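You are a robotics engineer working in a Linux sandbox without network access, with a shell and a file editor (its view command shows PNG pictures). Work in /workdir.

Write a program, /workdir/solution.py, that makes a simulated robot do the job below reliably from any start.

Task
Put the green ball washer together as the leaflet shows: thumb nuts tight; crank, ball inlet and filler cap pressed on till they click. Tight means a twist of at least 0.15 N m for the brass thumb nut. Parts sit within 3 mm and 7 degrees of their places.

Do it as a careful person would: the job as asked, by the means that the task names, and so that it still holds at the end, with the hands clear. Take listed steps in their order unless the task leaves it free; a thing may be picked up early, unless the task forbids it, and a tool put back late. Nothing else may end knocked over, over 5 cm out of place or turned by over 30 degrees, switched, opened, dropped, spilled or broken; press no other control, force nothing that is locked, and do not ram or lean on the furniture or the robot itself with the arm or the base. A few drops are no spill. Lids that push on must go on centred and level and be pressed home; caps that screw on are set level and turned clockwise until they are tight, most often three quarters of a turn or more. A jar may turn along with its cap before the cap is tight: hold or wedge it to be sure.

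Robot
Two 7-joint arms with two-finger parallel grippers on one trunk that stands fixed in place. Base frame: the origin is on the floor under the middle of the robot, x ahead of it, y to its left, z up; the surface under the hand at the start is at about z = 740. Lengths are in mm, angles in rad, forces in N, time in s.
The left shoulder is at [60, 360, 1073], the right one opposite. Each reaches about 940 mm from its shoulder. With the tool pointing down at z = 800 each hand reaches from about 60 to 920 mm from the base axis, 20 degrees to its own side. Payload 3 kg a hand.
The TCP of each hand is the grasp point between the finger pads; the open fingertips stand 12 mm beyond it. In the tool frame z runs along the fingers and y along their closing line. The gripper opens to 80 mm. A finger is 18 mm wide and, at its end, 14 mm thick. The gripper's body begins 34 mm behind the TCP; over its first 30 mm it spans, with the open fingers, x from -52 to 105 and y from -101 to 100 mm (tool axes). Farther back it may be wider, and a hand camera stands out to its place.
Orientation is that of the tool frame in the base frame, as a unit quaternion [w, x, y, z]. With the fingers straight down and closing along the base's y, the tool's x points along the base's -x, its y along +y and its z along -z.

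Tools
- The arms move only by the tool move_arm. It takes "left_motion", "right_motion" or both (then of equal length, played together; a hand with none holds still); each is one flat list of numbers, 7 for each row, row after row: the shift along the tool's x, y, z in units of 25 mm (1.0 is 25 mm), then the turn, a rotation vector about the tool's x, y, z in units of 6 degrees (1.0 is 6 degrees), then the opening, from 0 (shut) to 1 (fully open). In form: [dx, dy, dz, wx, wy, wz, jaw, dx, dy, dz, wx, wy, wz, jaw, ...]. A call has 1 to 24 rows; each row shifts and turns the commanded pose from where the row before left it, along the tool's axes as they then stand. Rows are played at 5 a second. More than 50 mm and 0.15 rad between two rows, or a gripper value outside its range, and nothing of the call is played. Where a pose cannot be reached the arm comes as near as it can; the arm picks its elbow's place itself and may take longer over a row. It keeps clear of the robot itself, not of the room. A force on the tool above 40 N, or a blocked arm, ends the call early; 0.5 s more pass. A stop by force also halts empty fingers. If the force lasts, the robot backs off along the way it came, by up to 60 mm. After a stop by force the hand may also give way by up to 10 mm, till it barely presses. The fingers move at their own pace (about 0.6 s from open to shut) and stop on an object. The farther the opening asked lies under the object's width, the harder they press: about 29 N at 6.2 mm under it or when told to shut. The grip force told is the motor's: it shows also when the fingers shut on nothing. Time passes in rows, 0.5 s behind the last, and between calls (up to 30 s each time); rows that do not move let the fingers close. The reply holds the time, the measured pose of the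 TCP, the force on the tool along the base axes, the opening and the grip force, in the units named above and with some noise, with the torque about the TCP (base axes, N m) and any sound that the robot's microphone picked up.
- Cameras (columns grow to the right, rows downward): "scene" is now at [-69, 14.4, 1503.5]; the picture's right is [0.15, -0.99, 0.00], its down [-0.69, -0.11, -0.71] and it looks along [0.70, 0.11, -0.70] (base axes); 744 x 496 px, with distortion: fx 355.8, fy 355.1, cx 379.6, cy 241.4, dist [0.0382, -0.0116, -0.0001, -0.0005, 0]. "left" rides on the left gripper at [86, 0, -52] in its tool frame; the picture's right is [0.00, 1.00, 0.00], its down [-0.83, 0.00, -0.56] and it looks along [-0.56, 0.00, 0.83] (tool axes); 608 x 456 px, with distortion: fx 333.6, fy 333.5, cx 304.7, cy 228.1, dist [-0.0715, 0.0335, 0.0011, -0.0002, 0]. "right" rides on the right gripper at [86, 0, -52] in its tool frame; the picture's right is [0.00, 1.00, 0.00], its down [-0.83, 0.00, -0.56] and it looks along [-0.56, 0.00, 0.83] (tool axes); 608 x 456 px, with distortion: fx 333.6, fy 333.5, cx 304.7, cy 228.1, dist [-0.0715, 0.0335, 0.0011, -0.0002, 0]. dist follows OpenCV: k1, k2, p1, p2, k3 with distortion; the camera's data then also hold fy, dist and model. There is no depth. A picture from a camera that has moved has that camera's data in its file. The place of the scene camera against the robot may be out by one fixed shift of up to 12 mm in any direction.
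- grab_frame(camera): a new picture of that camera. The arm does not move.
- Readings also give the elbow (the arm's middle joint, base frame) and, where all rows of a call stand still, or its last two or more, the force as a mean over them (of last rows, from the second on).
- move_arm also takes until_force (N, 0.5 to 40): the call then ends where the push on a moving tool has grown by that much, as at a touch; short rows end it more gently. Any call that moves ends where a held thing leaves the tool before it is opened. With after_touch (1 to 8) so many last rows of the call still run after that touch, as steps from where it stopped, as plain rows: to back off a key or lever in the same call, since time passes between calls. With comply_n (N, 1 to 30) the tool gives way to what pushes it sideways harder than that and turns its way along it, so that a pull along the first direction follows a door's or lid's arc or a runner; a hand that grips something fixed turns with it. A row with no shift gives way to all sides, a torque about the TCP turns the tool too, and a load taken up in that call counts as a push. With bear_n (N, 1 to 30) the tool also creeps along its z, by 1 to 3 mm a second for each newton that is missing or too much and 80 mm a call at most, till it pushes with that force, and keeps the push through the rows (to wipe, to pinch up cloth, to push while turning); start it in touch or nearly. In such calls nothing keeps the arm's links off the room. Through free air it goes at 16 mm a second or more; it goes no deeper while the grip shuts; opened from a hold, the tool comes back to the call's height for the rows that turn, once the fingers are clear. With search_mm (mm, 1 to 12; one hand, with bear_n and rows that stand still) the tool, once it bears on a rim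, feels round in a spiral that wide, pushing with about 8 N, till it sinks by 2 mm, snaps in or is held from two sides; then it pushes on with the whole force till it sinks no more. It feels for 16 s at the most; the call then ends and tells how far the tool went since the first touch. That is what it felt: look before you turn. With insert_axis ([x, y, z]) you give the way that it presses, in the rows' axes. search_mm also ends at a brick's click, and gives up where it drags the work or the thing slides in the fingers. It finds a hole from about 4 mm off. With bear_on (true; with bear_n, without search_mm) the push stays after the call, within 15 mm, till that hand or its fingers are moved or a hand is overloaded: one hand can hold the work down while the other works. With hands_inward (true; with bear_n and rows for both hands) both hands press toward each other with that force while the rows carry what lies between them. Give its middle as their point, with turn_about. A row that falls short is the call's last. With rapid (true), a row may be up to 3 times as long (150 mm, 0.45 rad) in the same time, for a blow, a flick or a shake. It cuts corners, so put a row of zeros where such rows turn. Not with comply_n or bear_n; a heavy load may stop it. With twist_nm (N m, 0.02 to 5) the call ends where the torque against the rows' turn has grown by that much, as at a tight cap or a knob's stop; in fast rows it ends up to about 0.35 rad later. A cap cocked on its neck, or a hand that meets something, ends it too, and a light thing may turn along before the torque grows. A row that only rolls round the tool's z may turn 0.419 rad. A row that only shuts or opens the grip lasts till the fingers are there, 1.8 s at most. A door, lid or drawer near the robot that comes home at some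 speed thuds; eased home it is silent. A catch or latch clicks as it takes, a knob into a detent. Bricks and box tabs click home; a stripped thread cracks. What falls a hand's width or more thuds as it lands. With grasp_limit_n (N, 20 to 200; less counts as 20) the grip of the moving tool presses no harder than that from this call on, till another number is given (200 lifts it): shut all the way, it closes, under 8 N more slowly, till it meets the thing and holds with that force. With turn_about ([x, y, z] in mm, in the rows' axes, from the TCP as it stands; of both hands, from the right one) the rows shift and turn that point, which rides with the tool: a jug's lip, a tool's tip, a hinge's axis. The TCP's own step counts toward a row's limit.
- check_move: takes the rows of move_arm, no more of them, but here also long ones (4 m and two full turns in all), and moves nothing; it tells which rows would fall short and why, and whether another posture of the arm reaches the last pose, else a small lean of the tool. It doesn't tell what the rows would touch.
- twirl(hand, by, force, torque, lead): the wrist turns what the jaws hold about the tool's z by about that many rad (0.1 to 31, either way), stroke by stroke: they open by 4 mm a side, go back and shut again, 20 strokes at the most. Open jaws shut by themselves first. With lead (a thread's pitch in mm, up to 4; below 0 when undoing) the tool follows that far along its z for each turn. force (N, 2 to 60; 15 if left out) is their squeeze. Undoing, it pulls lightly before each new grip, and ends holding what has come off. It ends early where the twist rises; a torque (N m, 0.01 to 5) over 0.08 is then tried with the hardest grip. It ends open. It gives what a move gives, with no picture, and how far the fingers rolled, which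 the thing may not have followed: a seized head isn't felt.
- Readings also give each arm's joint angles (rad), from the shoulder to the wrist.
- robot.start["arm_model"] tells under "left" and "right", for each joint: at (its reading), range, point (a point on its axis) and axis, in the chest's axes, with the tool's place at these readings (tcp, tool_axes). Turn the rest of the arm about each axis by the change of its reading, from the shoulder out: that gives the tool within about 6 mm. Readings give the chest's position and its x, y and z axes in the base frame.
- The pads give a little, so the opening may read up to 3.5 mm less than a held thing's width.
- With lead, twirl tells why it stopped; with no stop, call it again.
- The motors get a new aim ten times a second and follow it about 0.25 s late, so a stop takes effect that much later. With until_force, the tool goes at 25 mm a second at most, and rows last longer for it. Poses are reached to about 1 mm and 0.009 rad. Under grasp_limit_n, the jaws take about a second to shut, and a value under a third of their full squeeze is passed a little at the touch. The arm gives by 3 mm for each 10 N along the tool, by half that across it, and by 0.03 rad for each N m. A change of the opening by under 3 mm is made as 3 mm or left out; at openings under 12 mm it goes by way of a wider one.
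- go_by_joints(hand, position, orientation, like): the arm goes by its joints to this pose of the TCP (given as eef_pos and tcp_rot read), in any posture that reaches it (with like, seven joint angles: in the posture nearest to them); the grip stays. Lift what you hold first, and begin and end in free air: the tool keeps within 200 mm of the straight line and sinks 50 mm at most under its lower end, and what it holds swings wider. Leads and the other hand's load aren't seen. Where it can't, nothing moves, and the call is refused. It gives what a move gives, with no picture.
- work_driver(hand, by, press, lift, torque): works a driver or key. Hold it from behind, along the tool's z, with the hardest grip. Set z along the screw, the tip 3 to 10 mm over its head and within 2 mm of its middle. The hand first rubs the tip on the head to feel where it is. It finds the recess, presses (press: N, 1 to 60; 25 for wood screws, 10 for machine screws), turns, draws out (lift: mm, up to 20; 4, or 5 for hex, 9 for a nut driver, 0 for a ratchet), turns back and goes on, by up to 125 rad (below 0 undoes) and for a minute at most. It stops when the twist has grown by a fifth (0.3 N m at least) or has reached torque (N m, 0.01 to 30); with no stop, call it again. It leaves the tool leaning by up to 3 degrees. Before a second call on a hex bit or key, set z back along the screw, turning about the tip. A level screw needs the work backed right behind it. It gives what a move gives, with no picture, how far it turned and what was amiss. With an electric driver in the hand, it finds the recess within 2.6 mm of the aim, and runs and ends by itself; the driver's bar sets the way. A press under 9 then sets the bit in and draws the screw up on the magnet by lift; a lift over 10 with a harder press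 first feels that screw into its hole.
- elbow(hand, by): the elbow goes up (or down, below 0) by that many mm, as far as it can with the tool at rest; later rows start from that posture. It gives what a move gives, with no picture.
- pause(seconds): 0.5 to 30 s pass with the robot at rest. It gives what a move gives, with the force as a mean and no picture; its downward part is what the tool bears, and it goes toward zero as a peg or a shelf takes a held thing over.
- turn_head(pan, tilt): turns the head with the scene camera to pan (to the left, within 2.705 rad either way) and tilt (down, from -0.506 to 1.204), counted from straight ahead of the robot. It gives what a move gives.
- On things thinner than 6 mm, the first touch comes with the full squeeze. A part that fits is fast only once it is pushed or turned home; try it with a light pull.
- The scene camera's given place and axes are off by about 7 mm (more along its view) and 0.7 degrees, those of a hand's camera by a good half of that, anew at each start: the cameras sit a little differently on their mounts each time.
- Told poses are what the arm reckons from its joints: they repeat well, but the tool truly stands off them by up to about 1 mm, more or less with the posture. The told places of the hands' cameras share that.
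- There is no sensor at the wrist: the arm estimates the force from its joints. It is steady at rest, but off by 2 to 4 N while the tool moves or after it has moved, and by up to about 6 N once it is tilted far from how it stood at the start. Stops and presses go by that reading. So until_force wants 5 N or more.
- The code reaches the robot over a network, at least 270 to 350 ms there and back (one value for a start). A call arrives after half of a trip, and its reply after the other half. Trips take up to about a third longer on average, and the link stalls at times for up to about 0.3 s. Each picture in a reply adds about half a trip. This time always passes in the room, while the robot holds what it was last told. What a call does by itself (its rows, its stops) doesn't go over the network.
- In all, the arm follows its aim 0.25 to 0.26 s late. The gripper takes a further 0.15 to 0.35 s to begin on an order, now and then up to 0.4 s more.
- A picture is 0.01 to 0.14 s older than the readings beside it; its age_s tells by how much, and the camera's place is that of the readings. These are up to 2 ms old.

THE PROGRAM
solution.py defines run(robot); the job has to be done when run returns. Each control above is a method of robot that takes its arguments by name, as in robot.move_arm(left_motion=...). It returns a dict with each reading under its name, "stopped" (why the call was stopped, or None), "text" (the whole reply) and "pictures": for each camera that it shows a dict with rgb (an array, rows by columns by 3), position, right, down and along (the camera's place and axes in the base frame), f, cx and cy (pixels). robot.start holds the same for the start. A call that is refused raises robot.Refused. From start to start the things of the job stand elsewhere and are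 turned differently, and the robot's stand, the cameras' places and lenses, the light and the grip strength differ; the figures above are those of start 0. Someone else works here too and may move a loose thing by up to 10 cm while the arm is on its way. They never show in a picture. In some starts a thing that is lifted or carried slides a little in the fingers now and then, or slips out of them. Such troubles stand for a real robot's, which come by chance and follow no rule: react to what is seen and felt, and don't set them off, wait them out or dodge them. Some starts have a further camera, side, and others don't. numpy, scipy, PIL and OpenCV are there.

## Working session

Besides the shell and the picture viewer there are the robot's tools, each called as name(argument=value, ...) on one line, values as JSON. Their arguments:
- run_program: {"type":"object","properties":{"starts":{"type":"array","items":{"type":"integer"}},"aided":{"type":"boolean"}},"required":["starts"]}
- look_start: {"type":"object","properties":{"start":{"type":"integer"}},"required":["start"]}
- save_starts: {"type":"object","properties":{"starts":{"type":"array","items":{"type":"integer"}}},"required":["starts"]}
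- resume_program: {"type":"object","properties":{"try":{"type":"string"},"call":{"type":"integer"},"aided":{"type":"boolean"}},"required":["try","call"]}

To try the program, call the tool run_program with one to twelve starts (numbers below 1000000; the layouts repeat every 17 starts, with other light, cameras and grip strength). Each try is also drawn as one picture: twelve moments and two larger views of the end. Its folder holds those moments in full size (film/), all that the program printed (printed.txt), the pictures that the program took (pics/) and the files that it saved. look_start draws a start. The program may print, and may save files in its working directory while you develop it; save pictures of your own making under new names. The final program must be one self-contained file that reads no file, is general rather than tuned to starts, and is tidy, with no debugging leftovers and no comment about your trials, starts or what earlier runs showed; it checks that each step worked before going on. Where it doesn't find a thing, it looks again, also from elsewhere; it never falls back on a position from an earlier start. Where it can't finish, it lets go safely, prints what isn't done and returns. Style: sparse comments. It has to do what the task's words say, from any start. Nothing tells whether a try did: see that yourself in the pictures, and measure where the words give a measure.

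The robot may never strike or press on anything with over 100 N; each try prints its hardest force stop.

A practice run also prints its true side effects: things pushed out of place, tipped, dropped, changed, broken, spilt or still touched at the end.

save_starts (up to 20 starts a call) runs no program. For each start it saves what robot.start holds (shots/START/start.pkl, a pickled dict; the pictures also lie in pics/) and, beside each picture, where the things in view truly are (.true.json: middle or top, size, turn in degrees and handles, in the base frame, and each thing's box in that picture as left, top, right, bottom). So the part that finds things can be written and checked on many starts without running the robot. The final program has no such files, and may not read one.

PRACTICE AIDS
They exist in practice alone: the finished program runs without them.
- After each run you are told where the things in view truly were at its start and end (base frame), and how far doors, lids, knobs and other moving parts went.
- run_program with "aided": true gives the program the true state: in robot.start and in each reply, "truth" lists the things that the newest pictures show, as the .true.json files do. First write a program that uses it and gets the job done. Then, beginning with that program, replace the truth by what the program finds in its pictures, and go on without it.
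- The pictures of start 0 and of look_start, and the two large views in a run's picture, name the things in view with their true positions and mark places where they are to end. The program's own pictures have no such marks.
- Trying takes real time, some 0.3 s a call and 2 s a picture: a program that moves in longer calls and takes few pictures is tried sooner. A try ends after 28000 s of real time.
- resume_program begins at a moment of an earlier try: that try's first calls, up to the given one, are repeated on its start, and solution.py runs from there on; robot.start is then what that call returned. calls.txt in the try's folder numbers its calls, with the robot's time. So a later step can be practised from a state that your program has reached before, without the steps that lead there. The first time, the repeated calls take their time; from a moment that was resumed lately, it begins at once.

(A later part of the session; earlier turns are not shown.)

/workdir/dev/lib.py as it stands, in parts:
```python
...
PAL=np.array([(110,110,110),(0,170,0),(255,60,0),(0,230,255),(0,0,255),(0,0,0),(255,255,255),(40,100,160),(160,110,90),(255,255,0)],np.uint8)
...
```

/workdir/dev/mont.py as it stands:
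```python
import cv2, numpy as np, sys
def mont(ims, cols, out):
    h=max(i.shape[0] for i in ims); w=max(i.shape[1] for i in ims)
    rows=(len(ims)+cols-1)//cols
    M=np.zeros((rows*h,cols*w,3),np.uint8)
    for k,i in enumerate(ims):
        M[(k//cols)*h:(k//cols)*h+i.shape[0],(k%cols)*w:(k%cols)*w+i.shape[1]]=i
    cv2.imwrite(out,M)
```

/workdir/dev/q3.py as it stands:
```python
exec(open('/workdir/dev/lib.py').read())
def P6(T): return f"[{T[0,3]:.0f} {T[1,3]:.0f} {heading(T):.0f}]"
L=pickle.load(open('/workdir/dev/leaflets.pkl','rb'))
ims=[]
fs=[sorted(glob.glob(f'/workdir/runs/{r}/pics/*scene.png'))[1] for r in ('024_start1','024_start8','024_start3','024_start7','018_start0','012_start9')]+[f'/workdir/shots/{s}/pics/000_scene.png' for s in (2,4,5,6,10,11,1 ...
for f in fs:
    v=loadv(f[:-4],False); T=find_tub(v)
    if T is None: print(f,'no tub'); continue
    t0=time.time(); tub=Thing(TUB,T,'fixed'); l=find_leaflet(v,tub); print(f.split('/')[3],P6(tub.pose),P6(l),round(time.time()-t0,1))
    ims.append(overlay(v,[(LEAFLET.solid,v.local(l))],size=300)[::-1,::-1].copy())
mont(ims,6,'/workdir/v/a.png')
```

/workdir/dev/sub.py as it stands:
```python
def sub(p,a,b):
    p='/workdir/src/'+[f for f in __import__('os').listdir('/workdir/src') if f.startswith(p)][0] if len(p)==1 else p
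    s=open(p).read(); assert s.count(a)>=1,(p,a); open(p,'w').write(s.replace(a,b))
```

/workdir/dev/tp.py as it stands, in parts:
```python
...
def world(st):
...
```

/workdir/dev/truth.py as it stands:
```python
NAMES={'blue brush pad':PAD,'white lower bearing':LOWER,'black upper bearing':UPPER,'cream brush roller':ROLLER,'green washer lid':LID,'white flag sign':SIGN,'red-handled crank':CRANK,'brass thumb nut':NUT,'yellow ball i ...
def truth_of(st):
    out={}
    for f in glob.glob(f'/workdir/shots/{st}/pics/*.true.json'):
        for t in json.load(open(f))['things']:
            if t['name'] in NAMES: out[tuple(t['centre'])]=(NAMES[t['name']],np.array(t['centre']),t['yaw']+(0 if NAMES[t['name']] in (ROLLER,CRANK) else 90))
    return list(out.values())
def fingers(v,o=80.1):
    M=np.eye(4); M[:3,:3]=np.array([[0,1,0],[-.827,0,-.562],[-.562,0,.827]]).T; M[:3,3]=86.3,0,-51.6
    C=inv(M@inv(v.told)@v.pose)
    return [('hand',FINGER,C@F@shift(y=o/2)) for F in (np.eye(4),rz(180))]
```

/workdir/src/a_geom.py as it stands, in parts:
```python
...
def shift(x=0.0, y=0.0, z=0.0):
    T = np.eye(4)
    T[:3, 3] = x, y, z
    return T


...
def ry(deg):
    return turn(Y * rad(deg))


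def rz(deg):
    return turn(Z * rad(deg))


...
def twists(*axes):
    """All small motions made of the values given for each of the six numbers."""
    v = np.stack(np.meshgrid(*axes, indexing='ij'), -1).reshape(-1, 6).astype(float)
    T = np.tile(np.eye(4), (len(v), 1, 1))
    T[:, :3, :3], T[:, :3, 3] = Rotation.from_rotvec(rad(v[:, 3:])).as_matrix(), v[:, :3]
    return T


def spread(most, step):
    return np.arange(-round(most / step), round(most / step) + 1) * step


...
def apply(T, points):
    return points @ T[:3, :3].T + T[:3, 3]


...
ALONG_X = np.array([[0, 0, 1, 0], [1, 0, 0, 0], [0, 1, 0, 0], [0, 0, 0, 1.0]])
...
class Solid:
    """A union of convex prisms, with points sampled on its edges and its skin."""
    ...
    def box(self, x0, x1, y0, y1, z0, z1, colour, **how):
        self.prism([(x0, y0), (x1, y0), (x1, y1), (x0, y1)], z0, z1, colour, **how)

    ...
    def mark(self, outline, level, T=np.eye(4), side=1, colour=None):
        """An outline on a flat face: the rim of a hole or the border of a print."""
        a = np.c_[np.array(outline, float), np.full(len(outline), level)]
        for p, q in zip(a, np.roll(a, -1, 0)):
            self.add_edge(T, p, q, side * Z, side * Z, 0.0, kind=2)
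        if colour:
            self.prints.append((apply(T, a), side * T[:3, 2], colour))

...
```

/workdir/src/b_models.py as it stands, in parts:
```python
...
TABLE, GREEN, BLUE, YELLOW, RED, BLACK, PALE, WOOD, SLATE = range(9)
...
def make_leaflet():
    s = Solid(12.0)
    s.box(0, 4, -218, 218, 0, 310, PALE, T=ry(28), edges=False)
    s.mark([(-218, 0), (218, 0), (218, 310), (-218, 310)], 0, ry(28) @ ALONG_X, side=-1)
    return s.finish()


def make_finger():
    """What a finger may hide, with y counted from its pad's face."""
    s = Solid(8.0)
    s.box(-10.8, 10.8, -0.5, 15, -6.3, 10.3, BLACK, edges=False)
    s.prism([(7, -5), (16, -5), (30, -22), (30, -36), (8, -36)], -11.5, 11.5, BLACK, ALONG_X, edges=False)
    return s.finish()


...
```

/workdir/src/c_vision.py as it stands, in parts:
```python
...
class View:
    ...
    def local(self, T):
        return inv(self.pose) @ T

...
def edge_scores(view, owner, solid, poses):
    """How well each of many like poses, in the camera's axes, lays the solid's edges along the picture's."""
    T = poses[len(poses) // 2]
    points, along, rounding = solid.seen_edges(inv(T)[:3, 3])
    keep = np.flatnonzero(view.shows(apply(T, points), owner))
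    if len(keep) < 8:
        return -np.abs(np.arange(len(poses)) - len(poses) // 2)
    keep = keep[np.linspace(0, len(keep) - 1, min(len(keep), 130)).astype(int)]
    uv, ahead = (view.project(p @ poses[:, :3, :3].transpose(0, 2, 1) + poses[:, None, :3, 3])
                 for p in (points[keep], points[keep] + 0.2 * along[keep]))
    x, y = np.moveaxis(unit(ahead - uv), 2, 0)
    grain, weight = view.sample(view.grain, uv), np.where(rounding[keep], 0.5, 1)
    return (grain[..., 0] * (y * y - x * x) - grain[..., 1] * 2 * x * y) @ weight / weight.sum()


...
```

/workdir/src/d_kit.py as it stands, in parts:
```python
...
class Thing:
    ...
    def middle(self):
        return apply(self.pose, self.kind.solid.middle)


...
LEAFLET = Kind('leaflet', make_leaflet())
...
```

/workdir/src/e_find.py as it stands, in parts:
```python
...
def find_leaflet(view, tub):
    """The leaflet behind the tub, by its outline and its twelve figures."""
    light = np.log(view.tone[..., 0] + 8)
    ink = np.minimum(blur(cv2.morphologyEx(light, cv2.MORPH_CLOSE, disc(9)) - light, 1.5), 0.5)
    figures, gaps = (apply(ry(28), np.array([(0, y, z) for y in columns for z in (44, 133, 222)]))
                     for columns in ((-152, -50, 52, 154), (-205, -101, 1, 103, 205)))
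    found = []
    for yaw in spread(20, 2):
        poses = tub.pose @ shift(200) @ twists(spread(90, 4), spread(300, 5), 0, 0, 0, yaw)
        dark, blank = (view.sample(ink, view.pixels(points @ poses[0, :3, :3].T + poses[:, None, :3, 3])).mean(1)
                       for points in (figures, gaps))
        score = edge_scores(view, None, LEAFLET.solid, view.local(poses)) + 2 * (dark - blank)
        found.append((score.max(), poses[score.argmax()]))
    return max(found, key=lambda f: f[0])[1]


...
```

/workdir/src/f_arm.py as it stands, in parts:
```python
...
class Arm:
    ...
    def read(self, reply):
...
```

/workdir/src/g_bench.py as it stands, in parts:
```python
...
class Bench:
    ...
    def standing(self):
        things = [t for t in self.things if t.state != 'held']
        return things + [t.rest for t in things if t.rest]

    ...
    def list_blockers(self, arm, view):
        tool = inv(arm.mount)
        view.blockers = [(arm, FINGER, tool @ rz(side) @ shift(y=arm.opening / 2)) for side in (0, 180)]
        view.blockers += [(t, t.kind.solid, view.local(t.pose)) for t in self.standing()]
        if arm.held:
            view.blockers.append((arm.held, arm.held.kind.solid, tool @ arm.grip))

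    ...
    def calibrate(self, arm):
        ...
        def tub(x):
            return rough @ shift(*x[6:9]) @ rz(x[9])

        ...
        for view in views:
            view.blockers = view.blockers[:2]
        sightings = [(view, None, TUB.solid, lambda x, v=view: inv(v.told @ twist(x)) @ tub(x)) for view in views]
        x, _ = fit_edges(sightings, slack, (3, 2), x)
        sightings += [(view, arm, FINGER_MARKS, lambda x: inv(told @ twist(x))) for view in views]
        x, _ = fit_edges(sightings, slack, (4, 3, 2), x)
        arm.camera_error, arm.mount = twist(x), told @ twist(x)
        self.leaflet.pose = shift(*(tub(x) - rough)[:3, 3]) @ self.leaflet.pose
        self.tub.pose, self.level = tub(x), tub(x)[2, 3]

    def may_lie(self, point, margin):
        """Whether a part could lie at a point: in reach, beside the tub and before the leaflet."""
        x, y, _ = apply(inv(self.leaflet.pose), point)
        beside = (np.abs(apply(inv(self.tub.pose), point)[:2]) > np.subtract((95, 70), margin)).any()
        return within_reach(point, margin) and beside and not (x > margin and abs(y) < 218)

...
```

View /workdir/v/a.png

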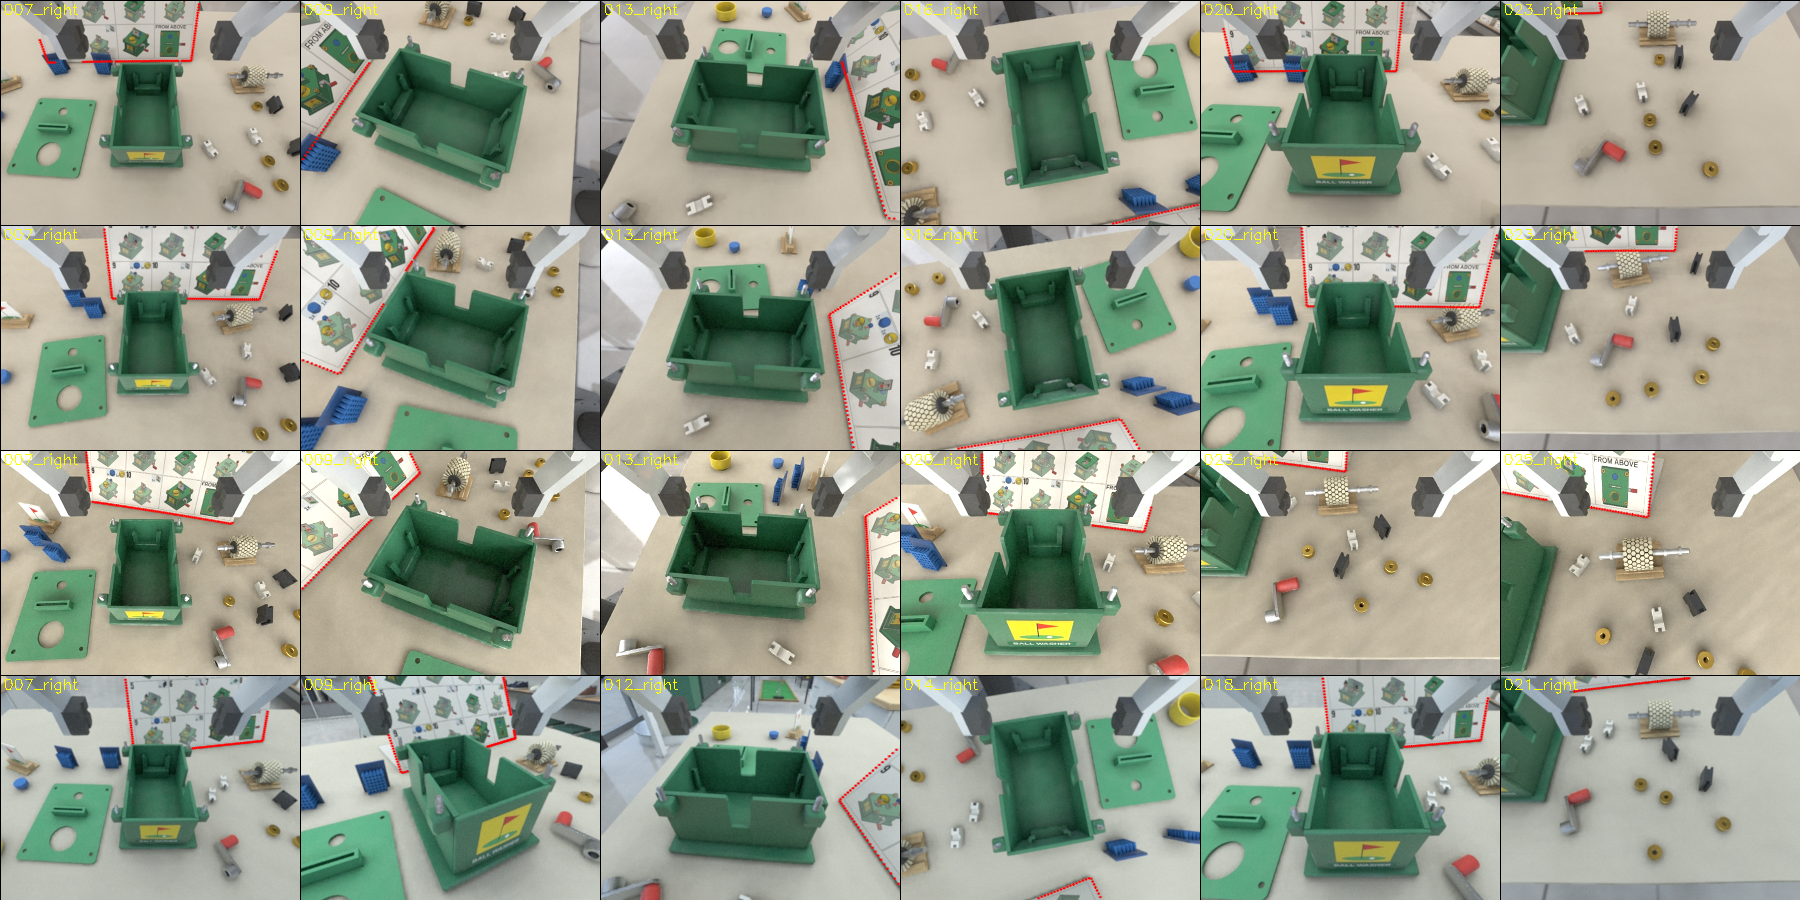

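```bash
cd /workdir; export OMP_NUM_THREADS=1 OPENBLAS_NUM_THREADS=1; python3 - <<'E'
exec(open('/workdir/dev/sub.py').read())
sub('b','''    s = Solid(12.0)
    s.box(0, 4, -218, 218, 0, 310, PALE, T=ry(28), edges=False)
    s.mark([(-218, 0), (218, 0), (218, 310), (-218, 310)], 0, ry(28) @ ALONG_X, side=-1)''','''    s = Solid(8.0)
    s.box(0, 4, -210, 210, 0, 302, PALE, T=ry(25), edges=False)
    s.mark([(-210, 0), (210, 0), (210, 302), (-210, 302)], 0, ry(25) @ ALONG_X, side=-1)''')
sub('e','''apply(ry(28), np.array([(0, y, z) for y in columns for z in (44, 133, 222)]))
                     for columns in ((-152, -50, 52, 154), (-205, -101, 1, 103, 205)))''','''apply(ry(25), np.array([(0, y, z) for y in columns for z in (43, 129, 216)]))
                     for columns in ((-147, -48, 50, 149), (-198, -97, 1, 99, 198)))''')
sub('c','return -np.abs(np.arange(len(poses)) - len(poses) // 2)','return 1e-6 * (np.arange(len(poses)) == len(poses) // 2)')
sub('g','''        self.tub.pose, self.level = tub(x), tub(x)[2, 3]
''','''        self.tub.pose, self.level = tub(x), tub(x)[2, 3]
        for view in views:
            view.pose = view.told @ arm.camera_error
            self.list_blockers(arm, view)
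        poses = self.leaflet.pose @ twists(spread(27, 1.5), spread(16, 2), 0, 0, 0, spread(5, 0.5))
        self.leaflet.pose = poses[sum(edge_scores(view, self.leaflet, LEAFLET.solid, view.local(poses)) for view in views).argmax()]
''')
sub('g','abs(y) < 218','abs(y) < 210')
E
python3 dev/q3.py; for r in 022_start0 024_start1 024_start3 024_start7 024_start8; do echo $r; grep -E '=====| fit |rise|TROUBLE' runs/$r/log.txt | sed 's/  */ /g; s/ share//; s/ like//; s/fit [a-z ]*//' | tr '\n' ' ' | sed 's/=====/\n/g' | cut -c1-420; done
```

```text
024_start1 [716 46 0] [928 126 2] 2.1
024_start8 [720 57 0] [884 -48 0] 2.6
024_start3 [727 41 0] [943 6 -12] 2.1
024_start7 [727 164 0] [947 19 8] 1.9
018_start0 [728 59 0] [936 -71 12] 2.1
012_start9 [733 145 0] [969 245 -2] 2.1
2 [728 44 0] [940 -26 0] 2.1
4 [737 50 0] [925 120 12] 2.2
5 [738 40 0] [966 -65 4] 2.1
6 [718 54 0] [966 -66 -2] 2.2
10 [701 50 0] [893 -75 -4] 2.3
11 [717 66 4] [901 19 6] 2.2
12 [714 128 0] [942 123 2] 2.3
13 [702 55 0] [874 105 6] 2.1
14 [704 152 0] [920 212 14] 2.1
15 [731 42 0] [947 147 -4] 2.1
16 [729 42 0] [953 12 0] 2.2
022_start0

 near right thumb nut  [-0.5 -0.0 0.0 | -0.0 -0.1 -0.0] 0.82 0.87 TROUBLE the thumb nut slipped out of the fingers  [0.3 -0.1 0.0 | -0.0 -0.2 -0.0] 0.81 0.89  [0.0 -0.0 0.0 | 0.0 -0.2 -0.0] 0.86 0.86  [0.0 0.1 0.0 | -0.0 -0.2 -0.0] 0.86 0.93  rise 0.0 left 5.7  [0.4 -0.5 0.2 | 0.5 -1.0 0.0] 0.88 0.78 
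 near left thumb nut  [-0.0 -0.0 0.0 | 0.0 -0.1 -0.0] 0.82 0.89  [-0.0 0.0 -0.0 | 0.0 -0.0 0.0] 0.81 0.85  [-0.1 0.0 0.0 | -0.0 -0.2 0.0] 0.84 0.92  rise 0.0 left 10.9  [-0.4 0.8 -0.1 | -0.1 -1.1 -0.0] 0.76 0.86 
 far left thumb nut  [-0.6 -0.0 0.0 | -0.0 -0.1 -0.0] 0.84 0.91  [0.1 0.1 -0.0 | 0.0 0.0 0.0] 0.84 0.87  [0.0 0.1 0.0 | -0.0 -0.1 0.0] 0.86 0.76  rise 0.0 left 10.7  [-0.1 0.5 -0.4 | 0.3 -1.1 -0.1] 0.93 0.54 
 far right thumb nut  [0.5 -0.0 0.0 | -0.0 -0.2 -0.0] 0.85 0.75  [0.0 0.0 -0.0 | -0.0 0.0 -0.0] 0.78 0.70  [-0.2 -0.1 -0.0 | -0.1 -0.0 -0.0] 0.92 0.54  rise 0.0 left 10.9  [0.1 -0.1 0.9 | -0.1 0.1 -0.0] 0.24 0.50 
 filler cap  [0.4 0.0 0.0 | -0.0 -0.3 -0.0] 0.69 0.84  [0.0 0.1 0.0 | -0.0 -0.2 -0.0] 0.62 0.84  [-0.3 -0.0 0.0 | -0.0 -0.3 -0.0] 0.87 0.87  [-0.0 -0.0 0.0 | -0.0 -0.3 0.0] 0.77 0.89  rise 0.0 left 5.7  [-1.4 -0.1 0.5 | -0.1 -2.1 0.1] 0.95 0.82 
 ball inlet  [0.8 0.1 0.0 | -0.0 0.2 -0.0] 0.65 0.98  [-0.1 0.0 0.0 | 0.1 -0.1 -0.0] 0.67 0.98  [0.1 0.1 0.0 | 0.1 0.1 -0.0] 0.63 0.99  rise 0.0 left 1.4  [-0.9 -0.4 0.7 | 0.0 0.4 -0.0] 0.77 0.99 
 sign TROUBLE the sign is not where it was  [0.9 -0.1 -0.0 | -0.1 -0.4 -0.1] 0.65 0.92  [-0.0 0.0 -0.0 | -0.0 0.1 -0.1] 0.75 0.81  [0.1 0.0 -0.0 | 0.0 0.2 -0.1] 0.88 0.86  rise 0.0 left -0.0  [1.2 -0.6 -0.1 | -0.1 1.7 -0.1] 0.89 0.99 
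024_start1
 [-0.6 -0.2 -1.4 | 0.3 0.1 1.2] 0.84 0.85  [-0.6 -0.3 4.6 | 0.3 0.2 1.2] 0.83 0.85  [-0.6 -0.2 -7.4 | 0.3 0.1 1.2] 0.84 0.85  [-0.8 -0.1 -1.3 | 0.5 -0.2 1.2] 0.83 0.97  [-0.8 -0.1 4.7 | 0.5 -0.2 1.2] 0.83 0.97  [-0.8 -0.1 -7.3 | 0.5 -0.2 1.2] 0.83 0.97  [-3.5 -1.6 -1.1 | -0.3 0.5 1.2] 0.81 0.95  [-2.7 -1.1 3.1 | -0.6 -0.2 1.0] 0.56 0.95  [-3.5 -1.6 -7.1 | -0.3 0.5 1.2] 0.81 0.95  [1.4 0.2 -2.1 | -0.3 -0.2 -0.4] 0.87 
 far brush pad  [-0.0 -0.6 -0.0 | -0.2 -0.1 -0.1] 0.60 0.98  [0.1 -0.0 -0.0 | -0.0 -0.2 0.0] 0.56 0.99  [-0.2 -0.0 -0.0 | 0.0 -0.0 -0.1] 0.59 0.94  rise 16.0 left 32.3  [0.3 -0.2 0.1 | -0.1 0.1 0.2] 0.89 0.96 
 near brush pad  [-0.1 0.4 -0.0 | 0.0 0.0 -0.1] 0.53 0.93  [-0.1 0.0 -0.0 | -0.0 -0.1 -0.0] 0.49 0.91  [-0.1 0.0 -0.0 | -0.0 0.0 0.0] 0.51 0.99  rise 16.0 left 32.3  [-0.2 -0.3 -0.5 | 0.0 1.1 0.0] 0.85 0.99 
 right lower bearing  [0.2 -0.1 0.0 | 0.0 0.1 0.0] 0.78 0.99  [0.1 -0.1 0.0 | -0.0 0.0 -0.0] 0.74 0.93  [-0.3 0.1 -0.0 | 0.0 0.3 -0.0] 0.83 0.99  rise 0.0 left 45.2  [-1.1 -0.5 0.5 | 0.6 0.1 -0.1] 0.92 0.95 
 left lower bearing  [0.1 0.4 -0.0 | 0.1 -0.0 0.0] 0.57 0.40  [-0.0 -0.6 0.0 | -0.3 -0.0 0.0] 0.81 0.45  [0.0 0.1 -0.0 | 0.0 0.1 -0.0] 0.87 0.71  [0.2 -0.1 -0.0 | 0.1 0.4 0.0] 0.88 0.99  [-0.0 0.0 -0.0 | 0.0 0.2 0.0] 0.86 0.89  [-0.0 -0.1 0.0 | 0.0 -0.0 0.1] 0.88 0.99  rise 4.0 left 4.4  [-0.8 -0.1 0.4 | 0.3 0.3 -0.4] 0.93 0.96 
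 roller  [0.3 0.4 -0.1 | 0.4 -0.0 0.3] 0.58 0.92  [-0.1 0.1 0.0 | 0.2 -0.0 0.2] 0.66 0.81  [-0.2 -0.0 -0.0 | 0.1 0.0 0.2] 0.64 0.78  rise 0.0 left 0.8  [-0.2 0.1 -0.9 | 0.4 -0.0 -0.4] 0.63 0.84 
 right upper bearing  [-0.1 -0.1 -0.0 | -0.0 0.1 0.0] 0.73 0.97  [0.6 0.1 0.0 | -0.0 0.0 -0.0] 0.37 0.71  [-0.7 0.1 0.0 | -0.0 -0.0 -0.0] 0.38 0.76  rise 0.0 left 9.8  [-0.5 -0.1 0.0 | 0.0 -0.0 0.0] 0.37 0.79  rise 0.0 left 10.0  [-0.1 0.0 0.0 | 0.0 -0.0 -0.0] 0.42 0.76  rise 0.0 left 9.8 TROUBLE the right upper bearing does not go in  print('
', s.name); j.install(s); checkpoint(j, spy, f's{i}') 
024_start3
 [2.8 -1.2 -3.3 | -0.2 0.1 1.3] 0.90 0.90  [3.0 -1.2 2.4 | -0.3 -0.2 1.2] 0.84 0.91  [3.0 -1.1 -9.2 | -0.1 -0.0 1.3] 0.89 0.90  [2.6 0.3 -3.3 | 0.0 0.0 -0.1] 0.84 0.98  [2.6 0.3 2.7 | 0.0 0.0 -0.1] 0.84 0.98  [2.6 0.3 -9.3 | 0.0 0.0 -0.1] 0.84 0.98  [3.9 2.2 -3.1 | 0.2 0.0 1.4] 0.81 0.96  [2.1 2.8 -0.7 | 0.5 0.9 0.7] 0.50 0.95  [3.9 2.2 -9.1 | 0.1 0.0 1.4] 0.82 0.96  [-0.2 1.2 -2.9 | 0.2 -0.0 -1.6] 0.85 0.99  [-0.2 1
 far brush pad  [-0.1 -0.3 -0.0 | 0.1 -0.1 -0.0] 0.51 0.98  [-0.0 -0.0 -0.0 | 0.1 -0.1 0.0] 0.49 0.96  [-0.1 -0.0 -0.0 | 0.1 -0.1 -0.1] 0.56 0.98  rise 18.0 left 61.4  [-0.4 -0.1 -0.0 | -0.0 0.1 -0.0] 0.64 0.98  rise 18.0 left 35.4  [0.6 -0.0 0.0 | -0.1 1.5 0.2] 0.83 0.95 
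 near brush pad  [-0.2 -0.4 -0.0 | -0.1 -0.2 -0.2] 0.58 0.99  [0.0 -0.0 -0.0 | -0.0 -0.2 -0.1] 0.59 0.99  [0.1 0.1 -0.0 | -0.1 0.1 -0.0] 0.67 0.98  rise 20.0 left 33.3  [0.2 -0.3 0.2 | 0.1 0.6 0.1] 0.87 0.96 
 right lower bearing  [0.2 -0.0 -0.0 | 0.0 -0.0 0.0] 0.85 0.97  [-0.1 -0.0 -0.0 | 0.0 -0.0 -0.0] 0.79 0.99  [0.1 0.0 -0.0 | -0.0 -0.1 0.0] 0.79 0.96  rise 0.0 left 0.3  [-0.9 0.2 -0.2 | -0.2 -0.4 0.1] 0.97 0.95 
 left lower bearing  [0.1 1.0 -0.0 | 0.0 0.0 0.0] 0.52 0.97  [0.1 -0.1 -0.0 | 0.0 -0.1 0.0] 0.52 0.87  [-0.0 -0.0 -0.0 | 0.2 -0.0 0.0] 0.61 0.99  [-0.2 -0.1 0.0 | -0.0 0.1 0.0] 0.72 0.97  [0.5 -0.1 0.0 | -0.1 -0.0 0.0] 0.64 0.87  [-1.7 0.1 -0.0 | 0.0 -0.2 -0.0] 0.74 0.95  rise 0.0 left 49.1  [-0.7 0.6 0.7 | 0.1 0.1 -0.5] 0.94 0.96 
 roller  [0.5 0.0 -0.0 | 0.4 0.0 -0.3] 0.31 0.91  [-0.0 0.2 -0.0 | 0.4 -0.0 -0.0] 0.39 0.91  [-0.0 -0.1 -0.0 | 0.3 -0.0 0.1] 0.45 0.80  rise 0.0 left 1.5  [-0.9 -0.6 -1.0 | 0.5 -0.2 0.5] 0.74 0.93 
 right upper bearing  [-0.2 -0.1 -0.0 | -0.1 0.1 0.1] 0.87 0.97  [-0.1 0.0 -0.0 | -0.0 0.1 0.0] 0.84 0.97 TROUBLE the upper bearing slipped out of the fingers  [0.0 -0.0 -0.0 | -0.1 0.0 0.0] 0.87 0.97  [-0.0 0.0 -0.0 | -0.0 0.0 0.0] 0.87 0.96  [-0.2 0.0 -0.0 | -0.0 0.2 -0.0] 0.83 0.98  rise 0.0 left 3.0  [0.0 -0.0 -0.0 | 0.0 -0.0 -0.1] 0.81 0.98  rise 0.0 left 3.3  [0.0 -0.0 -0.0 | 0.0 0.0 -0.0] 0.80 0.98  rise 0.0 l
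', s.name); j.install(s); checkpoint(j, spy, f's{i}') 
024_start7
 [1.3 1.7 -2.9 | 0.7 0.3 -1.1] 0.82 0.88  [1.2 1.7 3.1 | 0.7 0.3 -1.1] 0.82 0.88  [1.3 1.7 -8.8 | 0.6 0.2 -1.1] 0.82 0.88  [-0.7 1.7 -1.2 | 0.2 -0.0 -2.5] 0.76 0.86  [-0.7 1.7 4.6 | 0.2 0.1 -2.5] 0.77 0.86  [-0.0 0.0 -2.3 | -0.1 0.9 -1.3] 0.35 0.82  [2.2 -2.3 -1.2 | -0.1 0.2 0.4] 0.73 0.96  [2.3 -2.3 4.6 | -0.1 0.4 0.4] 0.71 0.95  [2.0 -2.1 -5.6 | -2.0 0.1 0.1] 0.53 0.94  [2.2 0.9 -4.2 | -0.5 0.1 0.1] 0.84 0.98  [2.2
 far brush pad  [0.3 -0.4 -0.0 | -0.1 -0.0 -0.1] 0.46 0.98  [0.3 0.0 0.0 | -0.0 0.0 0.0] 0.53 0.95  [-0.5 -0.1 0.0 | -0.1 0.1 -0.2] 0.50 0.99  rise 16.0 left 34.0  [-0.0 0.6 -0.1 | -0.1 0.3 -0.3] 0.91 0.96 
 near brush pad  [-0.2 -0.5 -0.0 | -0.1 -0.0 -0.1] 0.46 0.97  [0.0 -0.0 0.0 | -0.0 -0.1 -0.0] 0.46 0.93 TROUBLE the brush pad slipped out of the fingers TROUBLE no brush pad was found TROUBLE no brush pad was found TROUBLE no brush pad was found TROUBLE no brush pad was found TROUBLE no brush pad was found TROUBLE no brush pad was found TROUBLE no brush pad was found  print('
', s.name); j.install(s); checkpoint(j, spy, f's{i}') 
024_start8
 [2.8 0.9 -7.2 | -0.0 0.3 -1.2] 0.86 0.88  [2.8 0.9 -1.3 | 0.0 0.4 -1.2] 0.86 0.88  [2.8 0.9 -13.2 | -0.0 0.3 -1.2] 0.87 0.88  [2.2 -1.2 -6.7 | 0.2 0.2 -1.2] 0.84 0.98  [2.2 -1.2 -0.7 | 0.2 0.2 -1.2] 0.84 0.98  [1.2 0.5 -1.9 | -0.6 1.9 -1.2] 0.42 0.93  [0.2 1.8 -6.6 | -0.3 0.0 -1.2] 0.83 0.96  [0.2 1.8 -0.6 | -0.4 0.0 -1.2] 0.82 0.96  [-0.9 -0.4 -3.1 | 0.8 0.7 -1.0] 0.40 0.92  [-1.4 1.6 -7.7 | -0.1 -0.3 0.3] 0.83 0.9
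 far brush pad TROUBLE no brush pad was found TROUBLE no brush pad was found TROUBLE no brush pad was found TROUBLE no brush pad was found TROUBLE no brush pad was found TROUBLE no brush pad was found TROUBLE no brush pad was found TROUBLE no brush pad was found  print('
', s.name); j.install(s); checkpoint(j, spy, f's{i}') 
```

```bash
cd /workdir; export OMP_NUM_THREADS=1 OPENBLAS_NUM_THREADS=1; cp -r src src_bak2; python3 - <<'E'
exec(open('/workdir/dev/lib.py').read())
R={1:(720,50,920,134,1),8:(720,50,880,-51,-.5),3:(720,50,935,20,-12),7:(720,150,929,1,10),0:(728,59,936,-71,12),9:(733,145,969,245,-2),2:(728,44,940,-26,0),4:(737,50,925,120,12),5:(738,40,966,-65,4),6:(718,54,966,-66,-2),10:(701,50,903,-75,-4),11:(717,66,901,19,6),12:(714,128,942,123,2),13:(702,55,884,105,4),14:(704,152,920,212,14),15:(731,42,947,147,-4),16:(729,42,953,12,0)}
L={s:shift(x-a+720,y-b+(150 if s in (7,9,12,14) else 50),740)@rz(t) for s,(a,b,x,y,t) in R.items()}
pickle.dump(L,open('/workdir/dev/leaflets.pkl','wb'))
E
sed -i 's/; L.update.*$//' dev/tp.py
(python3 dev/tp.py 0 1 2 3 4 5 6 7 8 > /tmp/a.txt &  python3 dev/tp.py 9 10 11 12 13 14 15 16 > /tmp/b.txt; wait); cat /tmp/a.txt /tmp/b.txt
```

```text
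0 12s fbp:l19/t20r18 nbp:l19/t30r16 rlb:r4/t0r0 llb:r39/t30@569,119 llb:l3/t0r0 r:r2/t0r0 rub:r1/t0r0 lub:r3/t10r0 c:r2/t0r0 l:l0/t0r0 nrtn:r3/t0r0 nltn:l3/t0r0 fltn:l7/t0r0 frtn:l20/t16r0 fc:l3/t0r0 bi:l2/t0r0 s:l0/t0r0
1 12s fbp:l12/t20r16 nbp:l15/t30r16 rlb:r2/t0r0 llb:r22/t0@702,-123 llb:l5/t10r2 r:r2/t0r0 rub:r2/t0r0 lub:r5/t10r0 c:r1/t0r0 l:l0/t0r0 nrtn:r3/t0r0 nltn:r3/t0r0 fltn:l3/t0r0 frtn:l20/t16r0 fc:l3/t0r0 bi:l2/t0r0 s:l1/t0r0
2 16s fbp:l10/t10r18 nbp:l12/t10r18 rlb:r21/t0@645,-146 rlb:r3/t0r0 LEFT LOWER BEARING NONE r:r3/t0r0 rub:r1/t0r0 lub:r20/t10@665,-166 lub:l2/t10r0 c:r2/t0r0 l:l0/t0r0 nrtn:r3/t0r0 nltn:l3/t0r0 fltn:l5/t0r0 frtn:r21/t16r0 fc:l3/t0r0 bi:l2/t0r0 s:l6/t20r0
3 12s fbp:l10/t10r18 nbp:l11/t0r20 rlb:r2/t0r0 llb:r24/t20@584,-157 llb:l3/t0r0 r:r2/t0r0 rub:r1/t0r0 lub:l3/t10r0 c:r2/t0r0 l:l1/t0r0 nrtn:r3/t0r0 nltn:r3/t0r0 fltn:l6/t0r0 frtn:r21/t16r0 fc:l3/t0r0 bi:l2/t0r0 s:l4/t20r0
4 17s fbp:l10/t10r18 nbp:l20/t30r18 rlb:r18/t0@590,-171 rlb:l2/t0r0 llb:r20/t10@590,-171 llb:l2/t0r0 r:r3/t0r0 rub:r1/t0r0 lub:r3/t10r0 c:r2/t0r0 l:l2/t0r0 nrtn:r3/t0r0 nltn:r3/t0r0 fltn:l5/t0r0 frtn:r22/t16r0 fc:l3/t0r0 bi:l2/t0r0 s:l1/t0r0
5 13s fbp:l11/t10r18 nbp:l15/t0r18 rlb:r3/t0r0 llb:r18/t0@588,-144 llb:l3/t0r0 r:r4/t0r0 rub:r1/t0r0 lub:r3/t10r0 c:r2/t0r0 l:l2/t0r0 nrtn:r3/t0r0 nltn:r3/t0r0 fltn:l12/t0r0 frtn:r22/t16r0 fc:l3/t0r0 bi:l2/t0r0 s:l6/t30r0
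6 13s fbp:l10/t10r18 nbp:l12/t0r20 rlb:r3/t0r0 llb:r28/t30@733,-100 llb:r6/t10r2 r:r5/t0r0 rub:r1/t0r0 lub:r3/t10r0 c:r2/t0r0 l:l0/t0r0 nrtn:r3/t0r0 nltn:l3/t0r0 fltn:l3/t0r0 frtn:r21/t16r0 fc:l3/t0r0 bi:l2/t0r0 s:l6/t20r0
7 16s fbp:l10/t10r18 nbp:l12/t10r18 rlb:r19/t10@592,-48 rlb:l2/t0r0 llb:r29/t10@592,-48 llb:l2/t0r0 r:l14/t0r0 rub:r3/t10r0 lub:l5/t20r0 c:r8/t20r0 l:l0/t0r0 nrtn:r3/t0r0 nltn:l3/t0r0 fltn:l3/t0r0 frtn:l7/t0r0 fc:l3/t0r0 bi:l2/t0r0 s:l2/t10r0
8 10s fbp:l12/t20r16 nbp:l18/t0r20 rlb:r3/t0r0 llb:r20/t30r14 r:r2/t0r0 rub:r1/t0r0 lub:r3/t10r0 c:r2/t0r0 l:l1/t0r0 nrtn:r3/t0r0 nltn:r3/t0r0 fltn:l3/t0r0 frtn:l21/t16r0 fc:l3/t0r0 bi:l2/t0r0 s:l0/t0r0
9 12s fbp:l9/t0r20 nbp:l15/t0r18 rlb:l5/t10r2 llb:r27/t30@715,-30 llb:l2/t0r0 r:l21/t0r0 rub:l2/t0r0 lub:l13/t30r0 c:r6/t20r0 l:l0/t0r0 nrtn:l3/t0r0 nltn:l3/t0r0 fltn:l3/t0r0 frtn:l20/t16r0 fc:l3/t0r0 bi:l2/t0r0 s:l0/t0r0
10 15s fbp:l11/t10r18 NEAR BRUSH PAD NONE rlb:r5/t0r0 llb:r20/t0@581,-147 llb:l2/t0r0 r:r3/t0r0 rub:r1/t0r0 lub:r3/t10r0 c:r2/t0r0 l:l1/t0r0 nrtn:r3/t0r0 nltn:r3/t0r0 fltn:l23/t24r0 frtn:r22/t8r0 fc:l3/t0r0 bi:l2/t0r0 s:l1/t0r0
11 15s fbp:l32/t0@730,362 fbp:l10/t10r18 nbp:l30/t30r18 rlb:r6/t0r0 llb:r51/t30@583,-118 llb:l3/t0r0 r:r3/t0r0 rub:r1/t0r0 lub:r3/t10r0 c:r1/t0r0 l:l2/t0r0 nrtn:r3/t0r0 nltn:r3/t0r0 fltn:l3/t0r0 frtn:r21/t16r0 fc:l3/t0r0 bi:l2/t0r0 s:l1/t0r0
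12 13s fbp:l10/t0r20 nbp:l15/t30r16 rlb:r30/t10@715,-27 rlb:l3/t0r0 LEFT LOWER BEARING NONE ROLLER NONE rub:r3/t10r0 lub:l9/t30r0 c:l5/t0r0 l:l0/t0r0 nrtn:l3/t0r0 nltn:l3/t0r0 fltn:l3/t0r0 frtn:r24/t24r0 fc:l3/t0r0 bi:l2/t0r0 s:l1/t0r0
13 13s fbp:l12/t10r18 nbp:l14/t20r16 rlb:r19/t0@556,-108 rlb:l2/t0r0 llb:r5/t10r2 r:r2/t0r0 rub:r1/t0r0 lub:r4/t10r0 c:r2/t0r0 l:l2/t0r0 nrtn:l3/t0r0 nltn:r3/t0r0 fltn:l21/t16r0 frtn:r22/t16r0 fc:l3/t0r0 bi:l2/t0r0 s:l0/t0r0
14 11s fbp:l11/t10r18 nbp:l20/t0r18 rlb:l5/t10r2 LEFT LOWER BEARING NONE r:l5/t0r0 rub:l1/t0r0 lub:l9/t30r0 c:l2/t0r0 l:l0/t0r0 nrtn:l3/t0r0 nltn:l3/t0r0 fltn:l3/t0r0 frtn:l6/t0r0 fc:l3/t0r0 bi:l2/t0r0 s:l1/t0r0
15 13s fbp:l10/t10r18 nbp:l12/t10r18 rlb:r5/t0r0 llb:r30/t30@631,-255 llb:r7/t10r2 r:r2/t0r0 rub:r1/t0r0 lub:r3/t10r0 c:r1/t0r0 l:l1/t0r0 nrtn:r3/t0r0 nltn:l3/t0r0 fltn:l20/t16r0 frtn:r22/t16r0 fc:l3/t0r0 bi:l2/t0r0 s:l0/t0r0
16 10s fbp:l11/t10r18 nbp:l14/t20r16 rlb:r2/t0r0 llb:l8/t10r2 r:r3/t0r0 rub:r1/t0r0 lub:r3/t10r0 c:r1/t0r0 l:l1/t0r0 nrtn:r3/t0r0 nltn:r3/t0r0 fltn:l7/t0r0 frtn:r22/t8r0 fc:l3/t0r0 bi:l2/t0r0 s:l1/t0r0
```

```bash
cd /workdir; export OMP_NUM_THREADS=1 OPENBLAS_NUM_THREADS=1; cat > dev/map.py <<'E'
import sys; A=sys.argv[1:]; sys.argv=sys.argv[:1]
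exec(open('/workdir/dev/tp.py').read())
def draw(b,tag=''):
    im=np.full((560,860,3),200,np.uint8)
    for t in sorted(b.standing(),key=lambda t:t.middle[2]):
        s=t.kind.solid
        for piece,c in zip(np.split(apply(t.pose,s.corners),s.cuts),s.colours):
            cv2.fillConvexPoly(im,cv2.convexHull(np.int32(np.c_[520-piece[:,1],1040-piece[:,0]])),[int(v) for v in PAL[c]])
    for x in range(500,1040,100): cv2.putText(im,str(x),(0,1044-x),0,.4,(0,0,255))
    for y in range(-300,520,100): cv2.putText(im,str(y),(510-y,555),0,.4,(0,0,255))
    cv2.putText(im,tag,(40,20),0,.7,(0,0,255),2); return im
if A: mont([draw(world(int(s)).bench,s) for s in A],2,'/workdir/v/a.png')
E
python3 dev/map.py 2 10 12 14
```

```text
(no output)
```

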